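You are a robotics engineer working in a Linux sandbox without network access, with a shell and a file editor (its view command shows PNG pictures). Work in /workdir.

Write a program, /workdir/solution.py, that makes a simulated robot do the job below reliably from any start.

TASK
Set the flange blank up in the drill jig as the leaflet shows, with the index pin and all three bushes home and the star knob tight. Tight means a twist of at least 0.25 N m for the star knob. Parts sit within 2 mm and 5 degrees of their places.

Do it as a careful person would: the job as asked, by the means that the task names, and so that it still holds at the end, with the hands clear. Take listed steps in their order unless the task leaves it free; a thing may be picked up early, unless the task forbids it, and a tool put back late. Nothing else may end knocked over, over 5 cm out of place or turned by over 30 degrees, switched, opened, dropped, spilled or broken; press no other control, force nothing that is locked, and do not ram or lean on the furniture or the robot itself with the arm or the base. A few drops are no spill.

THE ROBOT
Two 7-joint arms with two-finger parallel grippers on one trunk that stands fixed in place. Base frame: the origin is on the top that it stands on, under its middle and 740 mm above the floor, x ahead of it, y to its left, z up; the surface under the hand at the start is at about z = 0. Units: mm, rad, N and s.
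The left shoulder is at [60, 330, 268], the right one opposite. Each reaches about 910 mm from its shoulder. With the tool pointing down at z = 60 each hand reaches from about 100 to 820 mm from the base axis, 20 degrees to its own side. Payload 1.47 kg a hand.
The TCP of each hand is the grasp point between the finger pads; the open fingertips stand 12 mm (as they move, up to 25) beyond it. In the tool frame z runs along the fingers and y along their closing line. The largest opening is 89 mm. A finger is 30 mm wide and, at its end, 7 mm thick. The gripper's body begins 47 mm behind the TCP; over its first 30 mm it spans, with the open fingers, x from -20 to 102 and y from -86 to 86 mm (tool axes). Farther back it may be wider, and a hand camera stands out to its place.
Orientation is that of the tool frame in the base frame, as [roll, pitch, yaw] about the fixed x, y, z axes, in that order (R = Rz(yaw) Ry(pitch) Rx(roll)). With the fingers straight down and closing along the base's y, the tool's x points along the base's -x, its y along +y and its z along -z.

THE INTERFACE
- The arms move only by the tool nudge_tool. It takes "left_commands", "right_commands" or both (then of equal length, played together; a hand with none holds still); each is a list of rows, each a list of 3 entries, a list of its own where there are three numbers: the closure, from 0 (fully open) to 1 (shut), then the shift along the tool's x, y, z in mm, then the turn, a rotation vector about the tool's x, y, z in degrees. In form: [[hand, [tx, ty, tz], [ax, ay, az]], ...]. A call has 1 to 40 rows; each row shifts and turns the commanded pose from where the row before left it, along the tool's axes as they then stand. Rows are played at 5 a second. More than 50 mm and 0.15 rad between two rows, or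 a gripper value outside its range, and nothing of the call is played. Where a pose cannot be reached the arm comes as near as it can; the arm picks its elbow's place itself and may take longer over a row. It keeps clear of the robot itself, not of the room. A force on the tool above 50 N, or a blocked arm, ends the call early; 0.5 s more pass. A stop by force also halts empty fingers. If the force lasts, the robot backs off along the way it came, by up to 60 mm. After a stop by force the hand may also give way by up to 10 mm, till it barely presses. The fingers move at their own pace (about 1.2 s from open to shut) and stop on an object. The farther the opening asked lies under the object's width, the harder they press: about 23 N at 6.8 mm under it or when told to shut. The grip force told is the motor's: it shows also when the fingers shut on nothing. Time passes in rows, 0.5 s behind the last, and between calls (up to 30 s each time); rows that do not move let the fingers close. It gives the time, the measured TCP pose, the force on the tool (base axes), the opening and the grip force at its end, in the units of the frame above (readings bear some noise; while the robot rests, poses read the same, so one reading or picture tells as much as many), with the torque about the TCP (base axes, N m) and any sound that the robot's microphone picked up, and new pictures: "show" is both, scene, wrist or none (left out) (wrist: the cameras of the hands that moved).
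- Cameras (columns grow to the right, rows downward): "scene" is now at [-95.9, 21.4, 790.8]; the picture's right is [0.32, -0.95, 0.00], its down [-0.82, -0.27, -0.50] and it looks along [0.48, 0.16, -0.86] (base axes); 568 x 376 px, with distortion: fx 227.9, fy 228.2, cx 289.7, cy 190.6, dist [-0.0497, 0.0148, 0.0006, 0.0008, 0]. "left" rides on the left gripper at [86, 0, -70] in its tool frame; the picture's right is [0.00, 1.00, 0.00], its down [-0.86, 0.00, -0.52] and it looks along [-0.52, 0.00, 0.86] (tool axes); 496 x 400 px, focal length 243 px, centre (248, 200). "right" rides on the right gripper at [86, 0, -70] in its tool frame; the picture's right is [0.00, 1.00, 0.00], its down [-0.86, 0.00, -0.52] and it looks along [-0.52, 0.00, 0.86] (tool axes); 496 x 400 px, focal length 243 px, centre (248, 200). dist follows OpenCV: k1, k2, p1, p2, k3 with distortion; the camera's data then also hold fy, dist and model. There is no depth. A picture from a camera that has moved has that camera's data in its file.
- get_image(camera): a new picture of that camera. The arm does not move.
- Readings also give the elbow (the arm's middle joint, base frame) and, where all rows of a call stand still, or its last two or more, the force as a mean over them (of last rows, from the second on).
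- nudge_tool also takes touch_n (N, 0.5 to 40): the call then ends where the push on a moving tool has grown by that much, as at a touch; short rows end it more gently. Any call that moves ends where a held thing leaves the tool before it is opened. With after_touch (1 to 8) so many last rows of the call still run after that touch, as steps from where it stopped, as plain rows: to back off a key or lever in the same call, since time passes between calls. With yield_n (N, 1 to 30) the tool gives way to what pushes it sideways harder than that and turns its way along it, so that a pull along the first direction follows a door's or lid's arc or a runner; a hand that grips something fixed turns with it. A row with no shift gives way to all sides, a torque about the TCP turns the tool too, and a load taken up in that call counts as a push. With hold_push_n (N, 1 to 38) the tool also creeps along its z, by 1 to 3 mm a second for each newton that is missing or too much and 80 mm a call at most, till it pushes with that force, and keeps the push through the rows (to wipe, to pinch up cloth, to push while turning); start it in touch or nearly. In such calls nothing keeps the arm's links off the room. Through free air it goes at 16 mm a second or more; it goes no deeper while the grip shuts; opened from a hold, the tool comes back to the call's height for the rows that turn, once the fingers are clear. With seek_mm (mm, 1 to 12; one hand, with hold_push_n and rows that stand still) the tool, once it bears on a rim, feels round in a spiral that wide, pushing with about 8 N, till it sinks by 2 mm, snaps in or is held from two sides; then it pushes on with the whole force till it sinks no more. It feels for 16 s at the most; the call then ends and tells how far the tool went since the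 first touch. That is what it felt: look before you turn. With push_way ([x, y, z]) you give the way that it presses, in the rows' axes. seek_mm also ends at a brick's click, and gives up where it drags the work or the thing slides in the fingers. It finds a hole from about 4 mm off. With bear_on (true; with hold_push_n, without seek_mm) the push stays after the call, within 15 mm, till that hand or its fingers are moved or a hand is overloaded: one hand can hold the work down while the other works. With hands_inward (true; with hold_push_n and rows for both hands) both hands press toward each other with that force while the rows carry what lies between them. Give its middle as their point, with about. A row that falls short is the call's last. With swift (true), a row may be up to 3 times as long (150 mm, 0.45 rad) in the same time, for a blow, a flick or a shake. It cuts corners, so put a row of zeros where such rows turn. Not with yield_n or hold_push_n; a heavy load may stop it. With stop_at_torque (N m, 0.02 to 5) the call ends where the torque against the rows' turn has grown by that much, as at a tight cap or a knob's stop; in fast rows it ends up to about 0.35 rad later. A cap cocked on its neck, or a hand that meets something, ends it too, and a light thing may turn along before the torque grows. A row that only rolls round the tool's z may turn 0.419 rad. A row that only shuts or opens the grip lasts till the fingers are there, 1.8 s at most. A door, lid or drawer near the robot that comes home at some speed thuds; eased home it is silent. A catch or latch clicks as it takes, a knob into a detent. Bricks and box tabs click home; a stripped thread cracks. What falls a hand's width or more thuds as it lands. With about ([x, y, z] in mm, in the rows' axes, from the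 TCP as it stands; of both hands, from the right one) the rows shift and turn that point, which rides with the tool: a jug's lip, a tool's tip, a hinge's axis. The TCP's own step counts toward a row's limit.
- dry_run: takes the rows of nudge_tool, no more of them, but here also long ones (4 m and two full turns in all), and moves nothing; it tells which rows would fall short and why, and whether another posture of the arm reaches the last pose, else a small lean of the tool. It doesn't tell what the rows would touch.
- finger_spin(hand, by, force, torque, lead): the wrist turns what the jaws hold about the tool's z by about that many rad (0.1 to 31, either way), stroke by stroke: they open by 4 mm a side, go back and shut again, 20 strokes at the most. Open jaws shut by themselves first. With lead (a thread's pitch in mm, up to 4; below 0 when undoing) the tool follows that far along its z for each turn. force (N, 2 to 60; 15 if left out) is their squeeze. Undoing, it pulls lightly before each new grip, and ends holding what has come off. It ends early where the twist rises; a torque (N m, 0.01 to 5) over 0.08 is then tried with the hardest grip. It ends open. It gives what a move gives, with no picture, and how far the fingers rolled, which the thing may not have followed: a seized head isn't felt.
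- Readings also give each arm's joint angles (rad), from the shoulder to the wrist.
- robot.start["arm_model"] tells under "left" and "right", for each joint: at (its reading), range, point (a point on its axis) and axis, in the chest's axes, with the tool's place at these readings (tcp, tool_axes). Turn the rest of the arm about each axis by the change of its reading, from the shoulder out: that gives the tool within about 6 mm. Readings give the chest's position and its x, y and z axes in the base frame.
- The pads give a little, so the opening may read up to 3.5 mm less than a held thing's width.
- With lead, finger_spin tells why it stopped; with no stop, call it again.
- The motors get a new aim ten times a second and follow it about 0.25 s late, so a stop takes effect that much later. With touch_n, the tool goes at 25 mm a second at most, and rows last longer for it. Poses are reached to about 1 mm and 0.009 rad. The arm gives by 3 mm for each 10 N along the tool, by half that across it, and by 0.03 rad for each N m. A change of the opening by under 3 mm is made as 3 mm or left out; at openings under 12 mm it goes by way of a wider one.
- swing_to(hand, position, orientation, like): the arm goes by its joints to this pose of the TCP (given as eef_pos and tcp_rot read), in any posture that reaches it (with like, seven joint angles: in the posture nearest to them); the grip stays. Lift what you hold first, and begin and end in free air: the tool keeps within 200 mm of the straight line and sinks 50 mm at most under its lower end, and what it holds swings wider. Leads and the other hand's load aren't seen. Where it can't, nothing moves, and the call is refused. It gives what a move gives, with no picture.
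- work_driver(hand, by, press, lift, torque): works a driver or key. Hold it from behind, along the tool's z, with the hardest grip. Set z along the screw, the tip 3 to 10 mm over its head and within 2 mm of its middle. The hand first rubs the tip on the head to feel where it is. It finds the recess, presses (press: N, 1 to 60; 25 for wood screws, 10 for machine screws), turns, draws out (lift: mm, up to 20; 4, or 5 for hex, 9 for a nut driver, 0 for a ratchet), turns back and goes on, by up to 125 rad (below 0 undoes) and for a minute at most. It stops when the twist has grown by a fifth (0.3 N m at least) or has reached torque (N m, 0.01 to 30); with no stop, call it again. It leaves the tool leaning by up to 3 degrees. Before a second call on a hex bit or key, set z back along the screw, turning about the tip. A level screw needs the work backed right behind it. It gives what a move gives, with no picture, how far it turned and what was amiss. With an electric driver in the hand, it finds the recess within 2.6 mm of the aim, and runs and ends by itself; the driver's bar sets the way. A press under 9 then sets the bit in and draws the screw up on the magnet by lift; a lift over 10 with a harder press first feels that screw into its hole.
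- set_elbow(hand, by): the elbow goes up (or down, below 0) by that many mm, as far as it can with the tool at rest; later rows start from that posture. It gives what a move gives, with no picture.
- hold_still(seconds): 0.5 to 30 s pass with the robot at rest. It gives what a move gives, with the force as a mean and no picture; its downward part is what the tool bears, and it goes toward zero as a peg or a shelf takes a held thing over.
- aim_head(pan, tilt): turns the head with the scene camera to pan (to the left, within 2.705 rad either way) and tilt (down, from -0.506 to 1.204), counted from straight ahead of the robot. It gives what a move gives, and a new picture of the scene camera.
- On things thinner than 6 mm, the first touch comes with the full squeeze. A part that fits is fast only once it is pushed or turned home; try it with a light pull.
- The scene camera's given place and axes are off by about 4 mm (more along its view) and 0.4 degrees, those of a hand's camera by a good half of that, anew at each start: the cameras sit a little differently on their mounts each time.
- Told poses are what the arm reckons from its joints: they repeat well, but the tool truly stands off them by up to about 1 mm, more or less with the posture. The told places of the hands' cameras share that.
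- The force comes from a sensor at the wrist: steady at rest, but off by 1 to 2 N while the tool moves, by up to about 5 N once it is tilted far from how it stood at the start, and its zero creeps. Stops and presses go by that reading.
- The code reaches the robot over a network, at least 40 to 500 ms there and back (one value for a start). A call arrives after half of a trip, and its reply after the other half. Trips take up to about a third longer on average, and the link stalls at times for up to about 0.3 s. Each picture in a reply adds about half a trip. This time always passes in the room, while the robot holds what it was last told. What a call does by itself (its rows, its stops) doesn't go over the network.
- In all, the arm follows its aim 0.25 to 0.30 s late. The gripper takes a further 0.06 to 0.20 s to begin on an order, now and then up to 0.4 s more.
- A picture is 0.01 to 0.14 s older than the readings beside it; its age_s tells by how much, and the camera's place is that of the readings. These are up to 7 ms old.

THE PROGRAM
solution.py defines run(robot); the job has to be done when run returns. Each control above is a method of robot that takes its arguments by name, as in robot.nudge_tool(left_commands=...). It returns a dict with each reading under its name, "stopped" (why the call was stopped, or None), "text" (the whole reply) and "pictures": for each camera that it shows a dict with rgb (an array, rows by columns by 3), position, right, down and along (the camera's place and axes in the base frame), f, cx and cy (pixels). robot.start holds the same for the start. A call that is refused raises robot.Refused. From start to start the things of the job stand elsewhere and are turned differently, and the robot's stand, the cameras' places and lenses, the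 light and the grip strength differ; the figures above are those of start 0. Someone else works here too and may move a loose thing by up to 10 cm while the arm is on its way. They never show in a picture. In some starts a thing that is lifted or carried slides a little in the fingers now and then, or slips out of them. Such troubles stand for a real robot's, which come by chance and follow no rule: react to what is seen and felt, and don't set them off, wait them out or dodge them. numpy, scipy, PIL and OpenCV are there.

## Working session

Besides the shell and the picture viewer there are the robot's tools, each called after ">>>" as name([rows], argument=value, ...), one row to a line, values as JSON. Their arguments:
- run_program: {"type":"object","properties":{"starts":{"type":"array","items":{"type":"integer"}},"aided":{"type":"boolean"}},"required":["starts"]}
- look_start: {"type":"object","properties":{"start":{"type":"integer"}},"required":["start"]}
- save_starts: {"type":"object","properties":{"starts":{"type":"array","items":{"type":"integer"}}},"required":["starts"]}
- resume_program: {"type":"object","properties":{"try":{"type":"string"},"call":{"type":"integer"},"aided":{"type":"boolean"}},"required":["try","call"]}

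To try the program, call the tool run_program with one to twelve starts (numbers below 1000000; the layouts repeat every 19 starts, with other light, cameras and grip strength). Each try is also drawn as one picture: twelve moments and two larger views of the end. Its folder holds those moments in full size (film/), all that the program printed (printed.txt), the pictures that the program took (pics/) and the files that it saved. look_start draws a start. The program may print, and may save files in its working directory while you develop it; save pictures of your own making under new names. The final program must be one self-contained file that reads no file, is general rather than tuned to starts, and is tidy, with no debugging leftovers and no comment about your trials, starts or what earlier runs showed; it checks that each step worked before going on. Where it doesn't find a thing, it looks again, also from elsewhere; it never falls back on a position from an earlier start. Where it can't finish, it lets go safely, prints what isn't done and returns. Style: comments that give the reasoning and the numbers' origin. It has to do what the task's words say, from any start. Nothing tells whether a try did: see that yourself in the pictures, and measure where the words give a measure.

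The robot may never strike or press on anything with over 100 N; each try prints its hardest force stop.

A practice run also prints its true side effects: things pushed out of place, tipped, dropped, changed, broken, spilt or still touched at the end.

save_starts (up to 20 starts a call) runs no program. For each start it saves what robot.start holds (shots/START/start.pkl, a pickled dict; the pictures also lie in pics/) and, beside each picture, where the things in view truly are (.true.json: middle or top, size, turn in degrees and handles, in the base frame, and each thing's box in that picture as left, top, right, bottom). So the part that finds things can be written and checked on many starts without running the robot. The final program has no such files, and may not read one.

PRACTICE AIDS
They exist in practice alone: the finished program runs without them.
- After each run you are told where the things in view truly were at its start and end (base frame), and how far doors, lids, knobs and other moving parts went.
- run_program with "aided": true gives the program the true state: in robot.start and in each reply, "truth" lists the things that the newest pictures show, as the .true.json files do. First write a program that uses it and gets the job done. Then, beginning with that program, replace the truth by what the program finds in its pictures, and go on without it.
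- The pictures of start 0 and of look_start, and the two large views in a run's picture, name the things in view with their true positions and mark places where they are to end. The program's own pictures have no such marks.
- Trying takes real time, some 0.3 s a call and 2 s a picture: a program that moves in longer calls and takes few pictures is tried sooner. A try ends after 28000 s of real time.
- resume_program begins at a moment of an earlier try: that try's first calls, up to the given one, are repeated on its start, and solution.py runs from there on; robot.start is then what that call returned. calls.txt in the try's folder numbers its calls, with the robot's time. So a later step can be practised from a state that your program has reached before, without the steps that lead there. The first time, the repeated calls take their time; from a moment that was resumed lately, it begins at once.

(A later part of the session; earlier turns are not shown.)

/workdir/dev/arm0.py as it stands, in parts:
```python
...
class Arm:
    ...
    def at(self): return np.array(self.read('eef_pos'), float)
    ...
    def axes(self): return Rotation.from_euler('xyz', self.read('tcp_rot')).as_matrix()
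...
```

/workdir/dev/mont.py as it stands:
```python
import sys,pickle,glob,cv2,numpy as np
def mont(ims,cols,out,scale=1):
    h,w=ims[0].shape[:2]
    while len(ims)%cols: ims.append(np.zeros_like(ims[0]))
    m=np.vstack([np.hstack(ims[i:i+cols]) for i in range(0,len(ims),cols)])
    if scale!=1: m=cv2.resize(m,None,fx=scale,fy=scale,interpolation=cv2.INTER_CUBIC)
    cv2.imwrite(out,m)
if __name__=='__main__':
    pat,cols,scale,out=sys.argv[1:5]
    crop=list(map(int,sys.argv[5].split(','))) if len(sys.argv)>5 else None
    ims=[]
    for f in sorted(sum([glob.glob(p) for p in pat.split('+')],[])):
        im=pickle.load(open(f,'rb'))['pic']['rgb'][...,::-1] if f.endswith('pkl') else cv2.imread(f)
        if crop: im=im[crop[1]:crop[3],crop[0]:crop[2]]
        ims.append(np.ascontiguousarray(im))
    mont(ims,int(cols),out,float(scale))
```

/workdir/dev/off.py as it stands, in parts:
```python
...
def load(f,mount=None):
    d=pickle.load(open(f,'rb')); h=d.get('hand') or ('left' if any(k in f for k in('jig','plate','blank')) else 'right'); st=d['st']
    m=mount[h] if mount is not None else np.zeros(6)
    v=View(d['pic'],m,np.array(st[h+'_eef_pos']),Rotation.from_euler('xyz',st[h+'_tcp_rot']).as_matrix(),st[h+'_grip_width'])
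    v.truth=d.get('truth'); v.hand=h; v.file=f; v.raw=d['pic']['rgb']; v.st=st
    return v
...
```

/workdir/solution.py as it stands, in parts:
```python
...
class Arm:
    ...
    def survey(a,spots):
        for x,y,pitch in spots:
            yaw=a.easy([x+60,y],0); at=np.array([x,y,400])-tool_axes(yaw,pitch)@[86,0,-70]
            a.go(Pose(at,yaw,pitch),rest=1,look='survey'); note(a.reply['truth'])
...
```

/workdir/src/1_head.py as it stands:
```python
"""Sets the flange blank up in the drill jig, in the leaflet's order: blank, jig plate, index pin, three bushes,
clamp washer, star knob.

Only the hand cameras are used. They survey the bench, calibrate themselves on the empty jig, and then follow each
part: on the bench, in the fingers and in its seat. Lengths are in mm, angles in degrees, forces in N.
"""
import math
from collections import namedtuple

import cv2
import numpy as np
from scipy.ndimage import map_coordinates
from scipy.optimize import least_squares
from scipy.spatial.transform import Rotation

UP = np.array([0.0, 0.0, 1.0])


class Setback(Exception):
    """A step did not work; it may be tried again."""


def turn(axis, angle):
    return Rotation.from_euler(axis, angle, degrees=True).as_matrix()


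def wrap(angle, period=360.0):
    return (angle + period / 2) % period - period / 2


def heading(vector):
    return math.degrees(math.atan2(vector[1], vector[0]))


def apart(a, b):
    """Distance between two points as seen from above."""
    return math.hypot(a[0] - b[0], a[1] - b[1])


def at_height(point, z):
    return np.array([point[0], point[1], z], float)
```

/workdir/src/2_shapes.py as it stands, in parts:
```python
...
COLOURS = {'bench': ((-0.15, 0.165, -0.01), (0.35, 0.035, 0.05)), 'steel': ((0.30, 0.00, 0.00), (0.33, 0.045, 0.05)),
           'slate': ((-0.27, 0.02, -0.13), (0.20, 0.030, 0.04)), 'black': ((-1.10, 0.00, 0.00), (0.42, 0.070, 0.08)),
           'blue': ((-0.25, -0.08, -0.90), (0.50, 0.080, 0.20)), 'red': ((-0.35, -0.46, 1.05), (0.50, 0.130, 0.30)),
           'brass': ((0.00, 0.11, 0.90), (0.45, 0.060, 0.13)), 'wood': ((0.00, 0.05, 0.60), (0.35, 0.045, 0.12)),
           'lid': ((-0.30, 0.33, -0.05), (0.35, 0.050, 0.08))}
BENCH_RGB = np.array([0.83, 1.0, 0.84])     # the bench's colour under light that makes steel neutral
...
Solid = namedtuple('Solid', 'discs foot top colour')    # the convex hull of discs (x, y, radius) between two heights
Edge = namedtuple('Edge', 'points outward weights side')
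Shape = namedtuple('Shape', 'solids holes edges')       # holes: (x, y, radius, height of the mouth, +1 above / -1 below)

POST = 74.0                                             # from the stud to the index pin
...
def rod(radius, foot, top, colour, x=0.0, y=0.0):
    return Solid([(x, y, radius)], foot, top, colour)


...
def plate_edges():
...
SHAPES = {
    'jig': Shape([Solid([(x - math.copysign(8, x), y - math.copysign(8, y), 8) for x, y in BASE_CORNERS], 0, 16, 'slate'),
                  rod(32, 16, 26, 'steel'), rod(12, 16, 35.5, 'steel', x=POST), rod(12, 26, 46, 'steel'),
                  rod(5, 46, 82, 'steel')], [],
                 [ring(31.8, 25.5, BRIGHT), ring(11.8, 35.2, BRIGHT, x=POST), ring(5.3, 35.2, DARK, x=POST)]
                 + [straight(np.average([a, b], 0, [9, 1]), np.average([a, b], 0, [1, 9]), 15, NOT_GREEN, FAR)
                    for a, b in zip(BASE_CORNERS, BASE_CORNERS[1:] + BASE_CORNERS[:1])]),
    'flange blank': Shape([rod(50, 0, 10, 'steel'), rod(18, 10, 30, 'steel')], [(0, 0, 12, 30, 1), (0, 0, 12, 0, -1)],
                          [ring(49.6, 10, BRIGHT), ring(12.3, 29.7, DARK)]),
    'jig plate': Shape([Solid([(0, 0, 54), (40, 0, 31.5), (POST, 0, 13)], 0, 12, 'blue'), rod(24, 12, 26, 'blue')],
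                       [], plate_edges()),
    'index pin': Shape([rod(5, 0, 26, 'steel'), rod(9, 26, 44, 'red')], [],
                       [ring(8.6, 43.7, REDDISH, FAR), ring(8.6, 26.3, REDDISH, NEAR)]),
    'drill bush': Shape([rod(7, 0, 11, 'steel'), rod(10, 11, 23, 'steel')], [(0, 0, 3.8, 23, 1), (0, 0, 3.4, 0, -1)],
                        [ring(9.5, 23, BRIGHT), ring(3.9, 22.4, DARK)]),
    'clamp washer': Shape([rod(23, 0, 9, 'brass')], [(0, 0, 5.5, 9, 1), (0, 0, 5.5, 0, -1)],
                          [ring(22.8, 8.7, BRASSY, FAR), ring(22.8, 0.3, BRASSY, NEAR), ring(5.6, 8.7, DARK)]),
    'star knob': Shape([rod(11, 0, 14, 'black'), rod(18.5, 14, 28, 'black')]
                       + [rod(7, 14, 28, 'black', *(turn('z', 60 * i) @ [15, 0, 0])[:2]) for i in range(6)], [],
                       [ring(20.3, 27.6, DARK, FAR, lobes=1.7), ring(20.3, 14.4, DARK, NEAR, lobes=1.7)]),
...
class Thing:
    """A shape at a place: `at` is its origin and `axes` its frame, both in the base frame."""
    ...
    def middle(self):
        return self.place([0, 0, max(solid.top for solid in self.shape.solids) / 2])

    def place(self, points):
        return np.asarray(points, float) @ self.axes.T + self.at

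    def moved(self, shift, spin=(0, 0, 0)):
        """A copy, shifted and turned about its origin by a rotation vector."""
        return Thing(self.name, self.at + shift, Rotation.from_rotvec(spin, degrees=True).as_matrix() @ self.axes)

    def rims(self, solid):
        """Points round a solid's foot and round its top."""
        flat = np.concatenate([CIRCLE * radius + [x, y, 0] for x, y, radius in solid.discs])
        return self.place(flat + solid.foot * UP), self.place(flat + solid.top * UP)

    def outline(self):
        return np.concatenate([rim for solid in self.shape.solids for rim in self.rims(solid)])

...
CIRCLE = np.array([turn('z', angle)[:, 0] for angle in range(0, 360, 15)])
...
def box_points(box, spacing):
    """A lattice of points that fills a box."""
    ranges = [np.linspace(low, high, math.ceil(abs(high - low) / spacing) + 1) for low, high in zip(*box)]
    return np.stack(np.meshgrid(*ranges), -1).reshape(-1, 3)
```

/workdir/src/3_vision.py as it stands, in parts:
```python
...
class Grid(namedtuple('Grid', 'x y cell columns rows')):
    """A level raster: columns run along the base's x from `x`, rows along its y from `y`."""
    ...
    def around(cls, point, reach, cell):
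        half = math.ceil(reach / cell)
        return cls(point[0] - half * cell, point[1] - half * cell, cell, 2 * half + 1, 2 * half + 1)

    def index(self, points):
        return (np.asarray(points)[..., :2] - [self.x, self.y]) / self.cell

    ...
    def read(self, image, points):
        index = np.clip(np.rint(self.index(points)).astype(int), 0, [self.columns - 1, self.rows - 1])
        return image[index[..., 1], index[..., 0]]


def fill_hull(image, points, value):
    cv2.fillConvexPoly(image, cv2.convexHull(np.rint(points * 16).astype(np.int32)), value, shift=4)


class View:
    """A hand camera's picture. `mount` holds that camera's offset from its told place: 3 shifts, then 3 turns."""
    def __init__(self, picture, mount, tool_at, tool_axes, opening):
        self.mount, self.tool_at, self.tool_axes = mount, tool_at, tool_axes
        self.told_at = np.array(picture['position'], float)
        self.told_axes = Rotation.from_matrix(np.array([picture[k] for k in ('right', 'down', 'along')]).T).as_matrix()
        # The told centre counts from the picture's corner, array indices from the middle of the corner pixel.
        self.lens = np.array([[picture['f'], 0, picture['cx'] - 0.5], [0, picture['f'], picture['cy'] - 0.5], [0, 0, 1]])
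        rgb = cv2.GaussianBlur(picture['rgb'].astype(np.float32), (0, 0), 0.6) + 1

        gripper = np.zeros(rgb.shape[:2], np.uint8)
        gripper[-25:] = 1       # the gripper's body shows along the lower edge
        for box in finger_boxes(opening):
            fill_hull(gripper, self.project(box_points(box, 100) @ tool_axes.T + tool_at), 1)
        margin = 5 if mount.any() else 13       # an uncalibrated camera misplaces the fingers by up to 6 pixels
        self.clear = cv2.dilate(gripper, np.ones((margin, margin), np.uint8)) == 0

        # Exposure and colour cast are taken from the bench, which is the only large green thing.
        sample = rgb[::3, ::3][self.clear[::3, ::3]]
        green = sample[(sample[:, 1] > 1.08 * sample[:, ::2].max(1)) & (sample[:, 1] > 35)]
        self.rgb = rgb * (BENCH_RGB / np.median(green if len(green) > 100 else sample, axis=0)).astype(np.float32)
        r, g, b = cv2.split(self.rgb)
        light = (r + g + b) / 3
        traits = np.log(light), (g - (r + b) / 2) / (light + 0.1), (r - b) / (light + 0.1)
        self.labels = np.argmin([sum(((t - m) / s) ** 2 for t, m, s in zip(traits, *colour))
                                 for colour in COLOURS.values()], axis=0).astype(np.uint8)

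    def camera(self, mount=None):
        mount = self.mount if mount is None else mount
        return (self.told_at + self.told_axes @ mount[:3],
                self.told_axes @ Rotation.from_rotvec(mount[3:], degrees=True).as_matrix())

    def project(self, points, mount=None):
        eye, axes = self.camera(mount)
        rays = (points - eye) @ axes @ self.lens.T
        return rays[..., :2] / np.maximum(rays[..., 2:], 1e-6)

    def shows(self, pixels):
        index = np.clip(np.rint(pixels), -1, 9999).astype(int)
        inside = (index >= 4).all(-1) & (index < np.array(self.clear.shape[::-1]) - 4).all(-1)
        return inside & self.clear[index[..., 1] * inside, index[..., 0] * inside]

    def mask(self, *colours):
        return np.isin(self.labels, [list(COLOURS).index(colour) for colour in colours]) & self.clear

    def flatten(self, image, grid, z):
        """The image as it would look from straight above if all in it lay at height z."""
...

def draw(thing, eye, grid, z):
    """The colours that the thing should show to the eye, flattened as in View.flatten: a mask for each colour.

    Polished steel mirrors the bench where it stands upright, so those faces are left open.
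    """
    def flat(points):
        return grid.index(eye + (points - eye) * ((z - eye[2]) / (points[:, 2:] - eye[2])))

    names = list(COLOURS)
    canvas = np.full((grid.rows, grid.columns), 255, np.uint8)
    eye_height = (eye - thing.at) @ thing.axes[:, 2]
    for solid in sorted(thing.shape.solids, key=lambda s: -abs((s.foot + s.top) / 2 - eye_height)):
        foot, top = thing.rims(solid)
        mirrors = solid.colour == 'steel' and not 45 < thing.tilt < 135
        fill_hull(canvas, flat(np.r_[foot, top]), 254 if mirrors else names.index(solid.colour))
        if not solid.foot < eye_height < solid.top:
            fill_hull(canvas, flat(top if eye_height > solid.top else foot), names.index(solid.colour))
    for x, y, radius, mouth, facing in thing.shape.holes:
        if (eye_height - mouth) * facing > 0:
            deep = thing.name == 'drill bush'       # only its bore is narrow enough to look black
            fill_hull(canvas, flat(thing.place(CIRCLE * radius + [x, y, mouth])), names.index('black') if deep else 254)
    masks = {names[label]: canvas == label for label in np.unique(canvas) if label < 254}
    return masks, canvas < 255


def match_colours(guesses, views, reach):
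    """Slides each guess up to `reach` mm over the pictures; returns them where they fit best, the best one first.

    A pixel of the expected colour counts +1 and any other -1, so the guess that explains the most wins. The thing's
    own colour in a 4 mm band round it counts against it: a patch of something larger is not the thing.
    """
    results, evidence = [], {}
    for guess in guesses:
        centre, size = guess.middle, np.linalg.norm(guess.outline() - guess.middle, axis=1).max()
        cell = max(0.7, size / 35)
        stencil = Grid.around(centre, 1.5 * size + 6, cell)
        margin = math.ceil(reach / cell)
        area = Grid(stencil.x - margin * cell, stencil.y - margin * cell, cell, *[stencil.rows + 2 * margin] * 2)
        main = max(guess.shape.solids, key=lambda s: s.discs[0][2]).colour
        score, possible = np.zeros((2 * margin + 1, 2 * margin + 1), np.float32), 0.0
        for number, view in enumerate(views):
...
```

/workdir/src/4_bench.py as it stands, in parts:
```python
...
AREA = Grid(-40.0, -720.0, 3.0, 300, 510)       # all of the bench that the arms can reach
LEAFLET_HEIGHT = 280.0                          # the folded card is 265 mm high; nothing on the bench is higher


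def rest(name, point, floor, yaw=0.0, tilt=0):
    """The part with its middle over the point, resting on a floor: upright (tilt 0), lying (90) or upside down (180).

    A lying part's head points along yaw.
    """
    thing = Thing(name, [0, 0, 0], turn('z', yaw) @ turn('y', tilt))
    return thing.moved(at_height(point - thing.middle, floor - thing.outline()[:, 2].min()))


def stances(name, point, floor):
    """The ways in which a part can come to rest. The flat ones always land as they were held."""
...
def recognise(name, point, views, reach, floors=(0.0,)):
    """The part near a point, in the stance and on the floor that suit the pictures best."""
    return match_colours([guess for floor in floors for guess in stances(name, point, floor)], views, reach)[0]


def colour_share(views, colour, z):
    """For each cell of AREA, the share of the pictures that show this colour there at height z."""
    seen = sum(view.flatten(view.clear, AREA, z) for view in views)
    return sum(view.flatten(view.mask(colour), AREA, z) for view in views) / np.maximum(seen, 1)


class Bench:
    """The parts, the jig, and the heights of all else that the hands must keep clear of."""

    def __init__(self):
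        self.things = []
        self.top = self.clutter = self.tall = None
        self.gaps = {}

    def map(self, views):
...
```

View /workdir/pics/a.png

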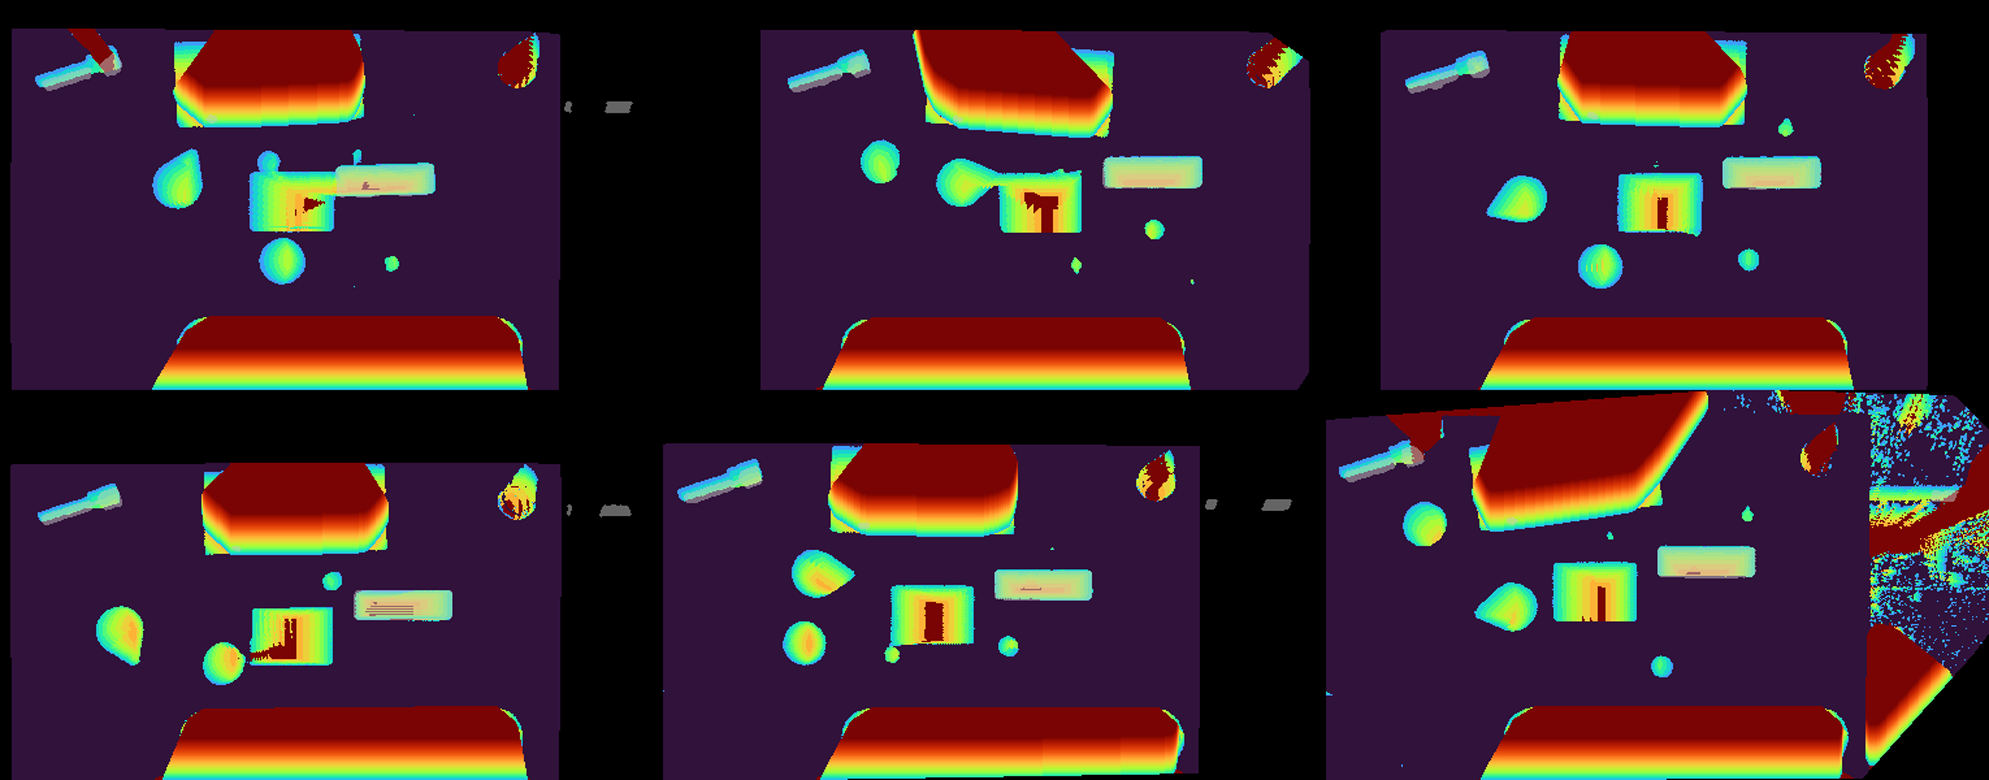

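```bash
cd /workdir && python3 - <<'E'
s=open('src/3_vision.py').read()
old=s[s.index("        # Exposure and colour cast are taken"):s.index("        r, g, b = cv2.split")]
new='''        # Exposure and colour cast are taken from the bench: from the green pixels in front of the robot.
        pixels = np.rint(self.project(box_points([[100, -420, 0], [650, 600, 0]], 8))).astype(int)
        sample = rgb[tuple(pixels[self.shows(pixels)].T[::-1])]
        green = sample[(sample[:, 1] > 1.08 * sample[:, ::2].max(1)) & (sample[:, 1] > 35)]
        bench = np.median(green, axis=0) if len(green) > 20 else BENCH_RGB * 115
        self.rgb = rgb * (BENCH_RGB / bench).astype(np.float32)
'''
s=s.replace(old,new)
old=s[s.index("def draw("):]
new='''def draw(thing, eye, grid, z):
    """What the thing should show to the eye, flattened as in View.flatten: a mask for each colour, and its outline.

    Polished steel mirrors the bench where it stands upright, so those faces get no colour.
    """
    def flat(points):
        return grid.index(eye + (points - eye) * ((z - eye[2]) / (points[:, 2:] - eye[2])))

    names = [None, 'mirror', 'hole', *COLOURS]
    canvas = np.zeros((grid.rows, grid.columns), np.uint8)
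    eye_height = (eye - thing.at) @ thing.axes[:, 2]
    for solid in sorted(thing.shape.solids, key=lambda s: -abs((s.foot + s.top) / 2 - eye_height)):
        foot, top = (flat(rim) for rim in thing.rims(solid))
        mirrors = solid.colour == 'steel' and abs(thing.axes[2, 2]) > 0.7
        fill_hull(canvas, np.concatenate([foot, top]), names.index('mirror' if mirrors else solid.colour))
        if not solid.foot < eye_height < solid.top:
            fill_hull(canvas, top if eye_height > solid.top else foot, names.index(solid.colour))
    for radius, mouth, facing, look in thing.shape.holes:
        if (eye_height - mouth) * facing > 0:
            fill_hull(canvas, flat(thing.place(CIRCLE * radius + mouth * UP)), names.index(look))
    masks = {names[label]: (canvas == label).astype(np.float32) for label in np.unique(canvas) if label > 1}
    return masks, (canvas > 0).astype(np.uint8)


def match_colours(guesses, views, reach):
    """Slides guesses at one place up to `reach` mm over the pictures, and returns the one that fits best, there.

    A pixel of the expected colour counts +1 and any other -1, so the guess that explains the most wins. The thing's
    own colour in a band round it counts against it: a patch of something larger is not the thing.
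    """
    first = guesses[0]
    size = np.linalg.norm(first.outline() - first.middle, axis=1).max()
    cell = max(0.7, size / 30)
    margin = math.ceil(reach / cell)
    stencil = Grid.around(first.middle, 1.4 * size + 7, cell)
    area = Grid(stencil.x - margin * cell, stencil.y - margin * cell, cell, *[stencil.rows + 2 * margin] * 2)
    main, eyes = first.shape.body.colour, [view.camera()[0] for view in views]

    @functools.cache
    def evidence(view, colour, z):
        shown = view.clear & ~view.mask(main) if colour == 'hole' else view.mask(colour)
        return view.flatten(shown, area, z), view.flatten(view.clear, area, z)

    results = []
    for guess in guesses:
        z = round(guess.middle[2])
        score, possible = np.zeros((2 * margin + 1,) * 2, np.float32), 50 / cell ** 2
        for view, eye in zip(views, eyes):
            masks, body = draw(guess, eye, stencil, z)
            blur = 1.0 + np.linalg.norm(eye - guess.at) / view.lens[0, 0]       # 1 mm and a pixel
            band = cv2.dilate(body, disc((blur + 4) / cell)) - cv2.dilate(body, disc(blur / cell))
            score -= cv2.matchTemplate(evidence(view, main, z)[0], band.astype(np.float32), cv2.TM_CCORR)
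            for colour, mask in masks.items():
                shown, seen = evidence(view, colour, z)
                score += cv2.matchTemplate(2 * shown - seen, mask, cv2.TM_CCORR)
                possible += (seen[margin:-margin, margin:-margin] * mask).sum()
        _, best, _, (column, row) = cv2.minMaxLoc(score)
        results.append((best, best / possible, guess, np.array([column - margin, row - margin, 0]) * cell))
    _, match, guess, shift = max(results, key=lambda result: result[0])
    thing = guess.moved(shift)
    thing.match = match
    return thing


@functools.cache
def kernel(width):
    return cv2.getStructuringElement(cv2.MORPH_ELLIPSE, (width, width))


def disc(radius):
    return kernel(2 * round(radius) + 1)


'''
s=s.replace(old,new)
s=s.replace('''    def mask(self, *colours):
        return np.isin(self.labels, [list(COLOURS).index(colour) for colour in colours]) & self.clear''','''    def mask(self, colour):
        return (self.labels == list(COLOURS).index(colour)) & self.clear''')
open('src/3_vision.py','w').write(s)

s=open('src/1_head.py').read().replace("import math\n","import functools\nimport math\n"); open('src/1_head.py','w').write(s)
s=open('src/2_shapes.py').read()
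s=s.replace("""Shape = namedtuple('Shape', 'solids holes edges')       # holes: (x, y, radius, height of the mouth, +1 above / -1 below)
""","""

class Shape(namedtuple('Shape', 'solids holes edges')):
    \"\"\"Holes are (radius, height of the mouth, +1 if it faces up or -1, 'hole' if it looks dark or 'mirror').\"\"\"

    @property
    def body(self):
        return max(self.solids, key=lambda solid: max(math.hypot(x, y) + radius for x, y, radius in solid.discs))

    @property
    def height(self):
        return max(solid.top for solid in self.solids)

""")
s=s.replace("[(0, 0, 12, 30, 1), (0, 0, 12, 0, -1)]","[(12, 30, 1, 'mirror')]")
s=s.replace("[(0, 0, 3.8, 23, 1), (0, 0, 3.4, 0, -1)]","[(3.5, 23, 1, 'hole'), (3.2, 0, -1, 'hole')]")
s=s.replace("[(0, 0, 5.5, 9, 1), (0, 0, 5.5, 0, -1)]","[(5.5, 9, 1, 'mirror')]")
s=s.replace("[], plate_edges())","[(18, 26, 1, 'mirror')], plate_edges())")
s=s.replace("return self.place([0, 0, max(solid.top for solid in self.shape.solids) / 2])","return self.place([0, 0, self.shape.height / 2])")
s=s.replace("""[rod(11, 0, 14, 'black'), rod(18.5, 14, 28, 'black')]
                       + [rod(7, 14, 28, 'black', *(turn('z', 60 * i) @ [15, 0, 0])[:2]) for i in range(6)], [],""","""[rod(11, 0, 14, 'black'), Solid([(*turn('z', 60 * i)[:2, 0] * 14.5, 7.2) for i in range(6)],
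                                                       14, 28, 'black')], [],""")
open('src/2_shapes.py','w').write(s)

s=open('src/4_bench.py').read()
s=s.replace("""thing = Thing(name, [0, 0, 0], turn('z', yaw) @ turn('y', tilt))""","""roll = 30 if tilt == 90 else 0      # a lying knob stands on two lobes
    thing = Thing(name, [0, 0, 0], turn('z', yaw) @ turn('y', tilt) @ turn('z', roll))""")
s=s.replace("for guess in stances(name, point, floor)], views, reach)[0]","for guess in stances(name, point, floor)], views, reach)")
s=s.replace("""LEAFLET_HEIGHT = 280.0                          # the folded card is 265 mm high; nothing on the bench is higher
""","""LEAFLET = (193.0, 420.0, 265.0)                 # depth, width and height of the folded card
CLUTTER_HEIGHT = 75.0                           # nothing else on the bench is higher than the tin of paste, 70 mm
""")
old=s[s.index("class Bench:"):]
new='''def leaflet_heights(bare, paper):
    """Finds the leaflet by its foot, a straight edge of paper with bench before and beside it. Returns its heights."""
    depth, width, height = LEAFLET
    cell = 2 * AREA.cell
    pad = round(260 / cell)
    images = [cv2.copyMakeBorder(image[::2, ::2].astype(np.float32), *[pad] * 4, cv2.BORDER_CONSTANT)
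              for image in (bare, paper)]
    lattice = np.stack(np.meshgrid(*[np.arange(-pad, pad + 1) * cell] * 2), -1)

    def strip(points, yaw, behind, aside):
        u, v = np.moveaxis(points @ turn('z', yaw)[:2, :2], -1, 0)
        return (behind[0] < u) & (u < behind[1]) & (aside[0] <= abs(v)) & (abs(v) < aside[1]), u

    results = []
    for yaw in range(-46, 47, 2):       # it stands so that it can be read from the robot's side
        card, before, beside = (strip(lattice, yaw, *limits)[0].astype(np.float32) for limits in (
            ((0, 40), (0, width / 2)), ((-20, 0), (0, width / 2)), ((0, 60), (width / 2, width / 2 + 20))))
        weights = before / before.sum() + beside / beside.sum() - 2 * card / card.sum(), card / card.sum()
        _, score, _, (column, row) = cv2.minMaxLoc(
            sum(cv2.matchTemplate(image, weight, cv2.TM_CCORR) for image, weight in zip(images, weights)))
        results.append((score, yaw, AREA.point(2 * column, 2 * row)))
    _, yaw, foot = max(results, key=lambda result: result[0])
    cells = np.stack(np.meshgrid(np.arange(AREA.columns), np.arange(AREA.rows)), -1) * AREA.cell + [AREA.x, AREA.y]
    inside, behind = strip(cells - foot[:2], yaw, (-4, depth + 60), (0, width / 2 + 6))
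    return inside * np.minimum(20 + behind * height / (depth / 2), height + 10).astype(np.float32)


def footprint(thing, margin=0.0):
    """The heights of a thing over AREA, widened by a margin."""
    height = np.zeros((AREA.rows, AREA.columns), np.float32)
    for points in sorted((np.concatenate(thing.rims(solid)) for solid in thing.shape.solids),
                         key=lambda points: points[:, 2].max()):
        fill_hull(height, AREA.index(points), float(points[:, 2].max()))
    return cv2.dilate(height, disc(margin / AREA.cell))


class Bench:
    """What a set of pictures from above tells about the bench."""

    def __init__(self, views):
        self.views = views
        # Wherever a picture shows bare bench, the whole ray to it runs through free air.
        green = [cv2.erode(view.mask('bench').astype(np.uint8), disc(1)) for view in views]
        self.clutter = np.full((AREA.rows, AREA.columns), CLUTTER_HEIGHT, np.float32)
        for z in (60, 45, 30, 15, 0):
            self.clutter[np.max([view.flatten(mask, AREA, z) for view, mask in zip(views, green)], axis=0) > 0.5] = z
        self.bare = self.clutter == 0
        self.leaflet = leaflet_heights(self.bare, self.share('steel', 0))
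        # The bush block and the brush are wooden and low; closing the mask takes in the brush's steel ferrule.
        wood = cv2.morphologyEx((self.share('wood', 16) > 0.5).astype(np.uint8), cv2.MORPH_OPEN, disc(1))
        self.wood = cv2.morphologyEx(wood, cv2.MORPH_CLOSE, disc(16)) > 0
        near_wood = cv2.dilate(self.wood.astype(np.uint8), disc(3)) > 0
        self.clutter[near_wood] = np.minimum(self.clutter[near_wood], 22)
        self.clutter[self.leaflet > 0] = 0

    def share(self, colour, z):
        """For each cell, the share of the pictures that show this colour there at height z."""
        seen = sum(view.flatten(view.clear, AREA, z) for view in self.views)
        return sum(view.flatten(view.mask(colour), AREA, z) for view in self.views) / np.maximum(seen, 1)

    def search(self, name, known=()):
        """Places that may hold this part, the likeliest first. The `known` things are not taken for it."""
        body = SHAPES[name].body
        radius = max(math.hypot(x, y) + r for x, y, r in body.discs) if name != 'jig plate' else body.discs[0][2]
        # A lying part is lower than a standing one, so both heights are tried.
        share = np.maximum(*[self.share(body.colour, z) for z in (body.top - 2, min(body.top, radius))])
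        spots = np.subtract(*[cv2.GaussianBlur(share, (0, 0), k * radius / AREA.cell) for k in (0.6, 1.4)])
        taken = sum(footprint(thing) for thing in known) + np.zeros_like(spots) > 0
        spots[taken | (self.leaflet > 0)] = 0
        spots[:, :round((80 - AREA.x) / AREA.cell)] = 0       # the arms' white feet and the mast
        found = []
        for _ in range(25):
            _, strength, _, (column, row) = cv2.minMaxLoc(spots)
            if strength < 0.06 or len(found) == (6 if name == 'drill bush' else 2):
                break
            cv2.circle(spots, (column, row), round(1.6 * radius / AREA.cell), 0, -1)
            point = AREA.point(column, row)
            # A part has bench all round it, but for its neighbours; the floor and the room have not.
            if AREA.read(self.bare | taken | self.wood, point + CIRCLE * (1.2 * radius + 15)).mean() < 0.6:
                continue
            near = sorted((view for view in self.views if view.shows(view.project(point + body.top * UP))),
                          key=lambda view: np.linalg.norm(view.camera()[0] - point))[:3]
            thing = recognise(name, point, near, 0.4 * radius + 8)
            thing.match -= 0.5 * AREA.read(self.wood, thing.middle)
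            if all(apart(thing.middle, other.middle) > radius for other in found):
                found.append(thing)
        return sorted(found, key=lambda thing: -thing.match)


'''
s=s.replace(old,new)
old=s[s.index("def colour_share("):s.index("def leaflet_heights")]
s=s.replace(old,'')
open('src/4_bench.py','w').write(s)
E
cat > dev/t_survey.py <<'E'
exec(open('/workdir/dev/off.py').read())
ims=[]
for r in sys.argv[1:]:
    vs=[load(f) for f in sorted(glob.glob(f'runs/{r}/shot*survey.pkl'))]
    T={(t['name'],tuple(t['centre'])):t for v in vs for t in v.truth}
    t0=time.time(); b=Bench(vs); t1=time.time(); known=[]
    out=[]
    for name in SHAPES:
        t1=time.time(); c=b.search(name,known); n=3 if name=='drill bush' else 1
        if name in('jig','flange blank','jig plate'): known+=c[:1]
        o=[]
        for t in c[:n+2]:
            e=min([(apart(t.middle+(16.5*t.axes[:,0] if name=='jig plate' else 0),k[1]),u['tilt']) for k,u in T.items() if k[0]==name] or [(0,0)])
            o.append('%.2f'%t.match+((f' e{e[0]:.0f}'+(f' t{t.tilt:.0f}/{e[1]}' if e[1] or t.tilt>1 else '')) if e[0]<15 and name!='jig' else f' ({t.at[0]:.0f},{t.at[1]:.0f},y{t.yaw:.0f})'))
        out.append(name.split()[-1]+' '+'|'.join(o))
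    print('==',r,'%.1fs'%(time.time()-t0),'; '.join(out))
    im=cv2.applyColorMap((255*(np.maximum(b.clutter,b.leaflet)/280)**.5).astype(np.uint8),cv2.COLORMAP_TURBO); im[b.wood]=im[b.wood]//2+[100,100,100]
    for k,t in T.items():
        if 'leaflet' in k[0]:
            P=np.array(k[1])+np.array([[210,96.5,0],[-210,96.5,0],[-210,-96.5,0],[210,-96.5,0]])@turn('z',t['yaw']).T
            cv2.polylines(im,[np.rint(AREA.index(P)).astype(np.int32)],True,(255,255,255))
    ims.append(im.transpose(1,0,2)[::-1,::-1].copy())
mont(ims,3,'pics/a.png',1.1)
E
python3 dev/t_survey.py 011_start{0,21,22,23,30,36}
```

```text
== 011_start0 3.4s jig 0.61 (392,150,y-90); blank 0.89 (75,-328,y0)|0.88 (64,318,y0); plate 0.88 e5; pin 0.49 e4|-0.32 (800,-200,y0); bush 0.76 e3|0.51 e4 t90/90|0.29 e3|-0.03 (692,586,y110); washer 0.53 e3; knob 0.61 e4
== 011_start21 3.4s jig 0.67 (389,-51,y-90); blank 0.89 (63,320,y0)|0.89 (66,-342,y0); plate 0.91 e1; pin 0.59 e2|-0.18 (209,-426,y180); bush 0.77 e2|0.77 e1|0.69 e2|0.48 (548,-217,y170)|0.17 (689,386,y110); washer 0.68 e1; knob 0.74 e1|0.65 (629,-688,y50)
== 011_start22 3.5s jig 0.56 (389,49,y-90); blank 0.89 (68,-340,y0)|0.89 (70,324,y0); plate 0.88 e6; pin 0.77 e1|-0.27 (785,-310,y0); bush 0.75 e1|0.43 e2|0.39 (578,254,y110)|0.38 e1|0.18 (686,488,y110); washer 0.59 e1; knob 0.73 e2|-0.27 (647,-481,y130)
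== 011_start23 3.3s jig 0.61 (289,148,y-90); blank 0.89 (77,-328,y0)|0.89 (63,318,y0); plate 0.90 e2; pin 0.59 e3|-0.94 (704,396,y180); bush 0.75 e3|0.36 e3|0.34 e4|0.06 (589,587,y110); washer 0.62 e5|-0.84 (677,-121,y0); knob 0.59 e2
== 011_start30 2.7s jig 0.62 (338,201,y-90); blank 0.90 (68,-340,y0)|0.89 (64,318,y0); plate 0.91 e4; pin 0.30 e5|-0.48 (268,17,y180); bush 0.78 e3|0.76 e2|0.53 e1|0.23 (641,635,y110); washer 0.28 e2|-0.98 (680,-17,y0); knob 0.70 e2
== 011_start36 3.1s jig 0.65 (392,199,y-90); blank 0.89 (75,-325,y0)|0.89 (66,320,y0); plate 0.90 e5|-0.03 (379,439,y-140); pin 0.63 e1|-0.84 (365,17,y180); bush 0.77 e3|0.75 e1|0.42 (539,427,y170)|0.30 e1 t90/180|0.22 (691,638,y110); washer 0.62 e3|-0.74 (749,29,y0); knob 0.73 e2
```

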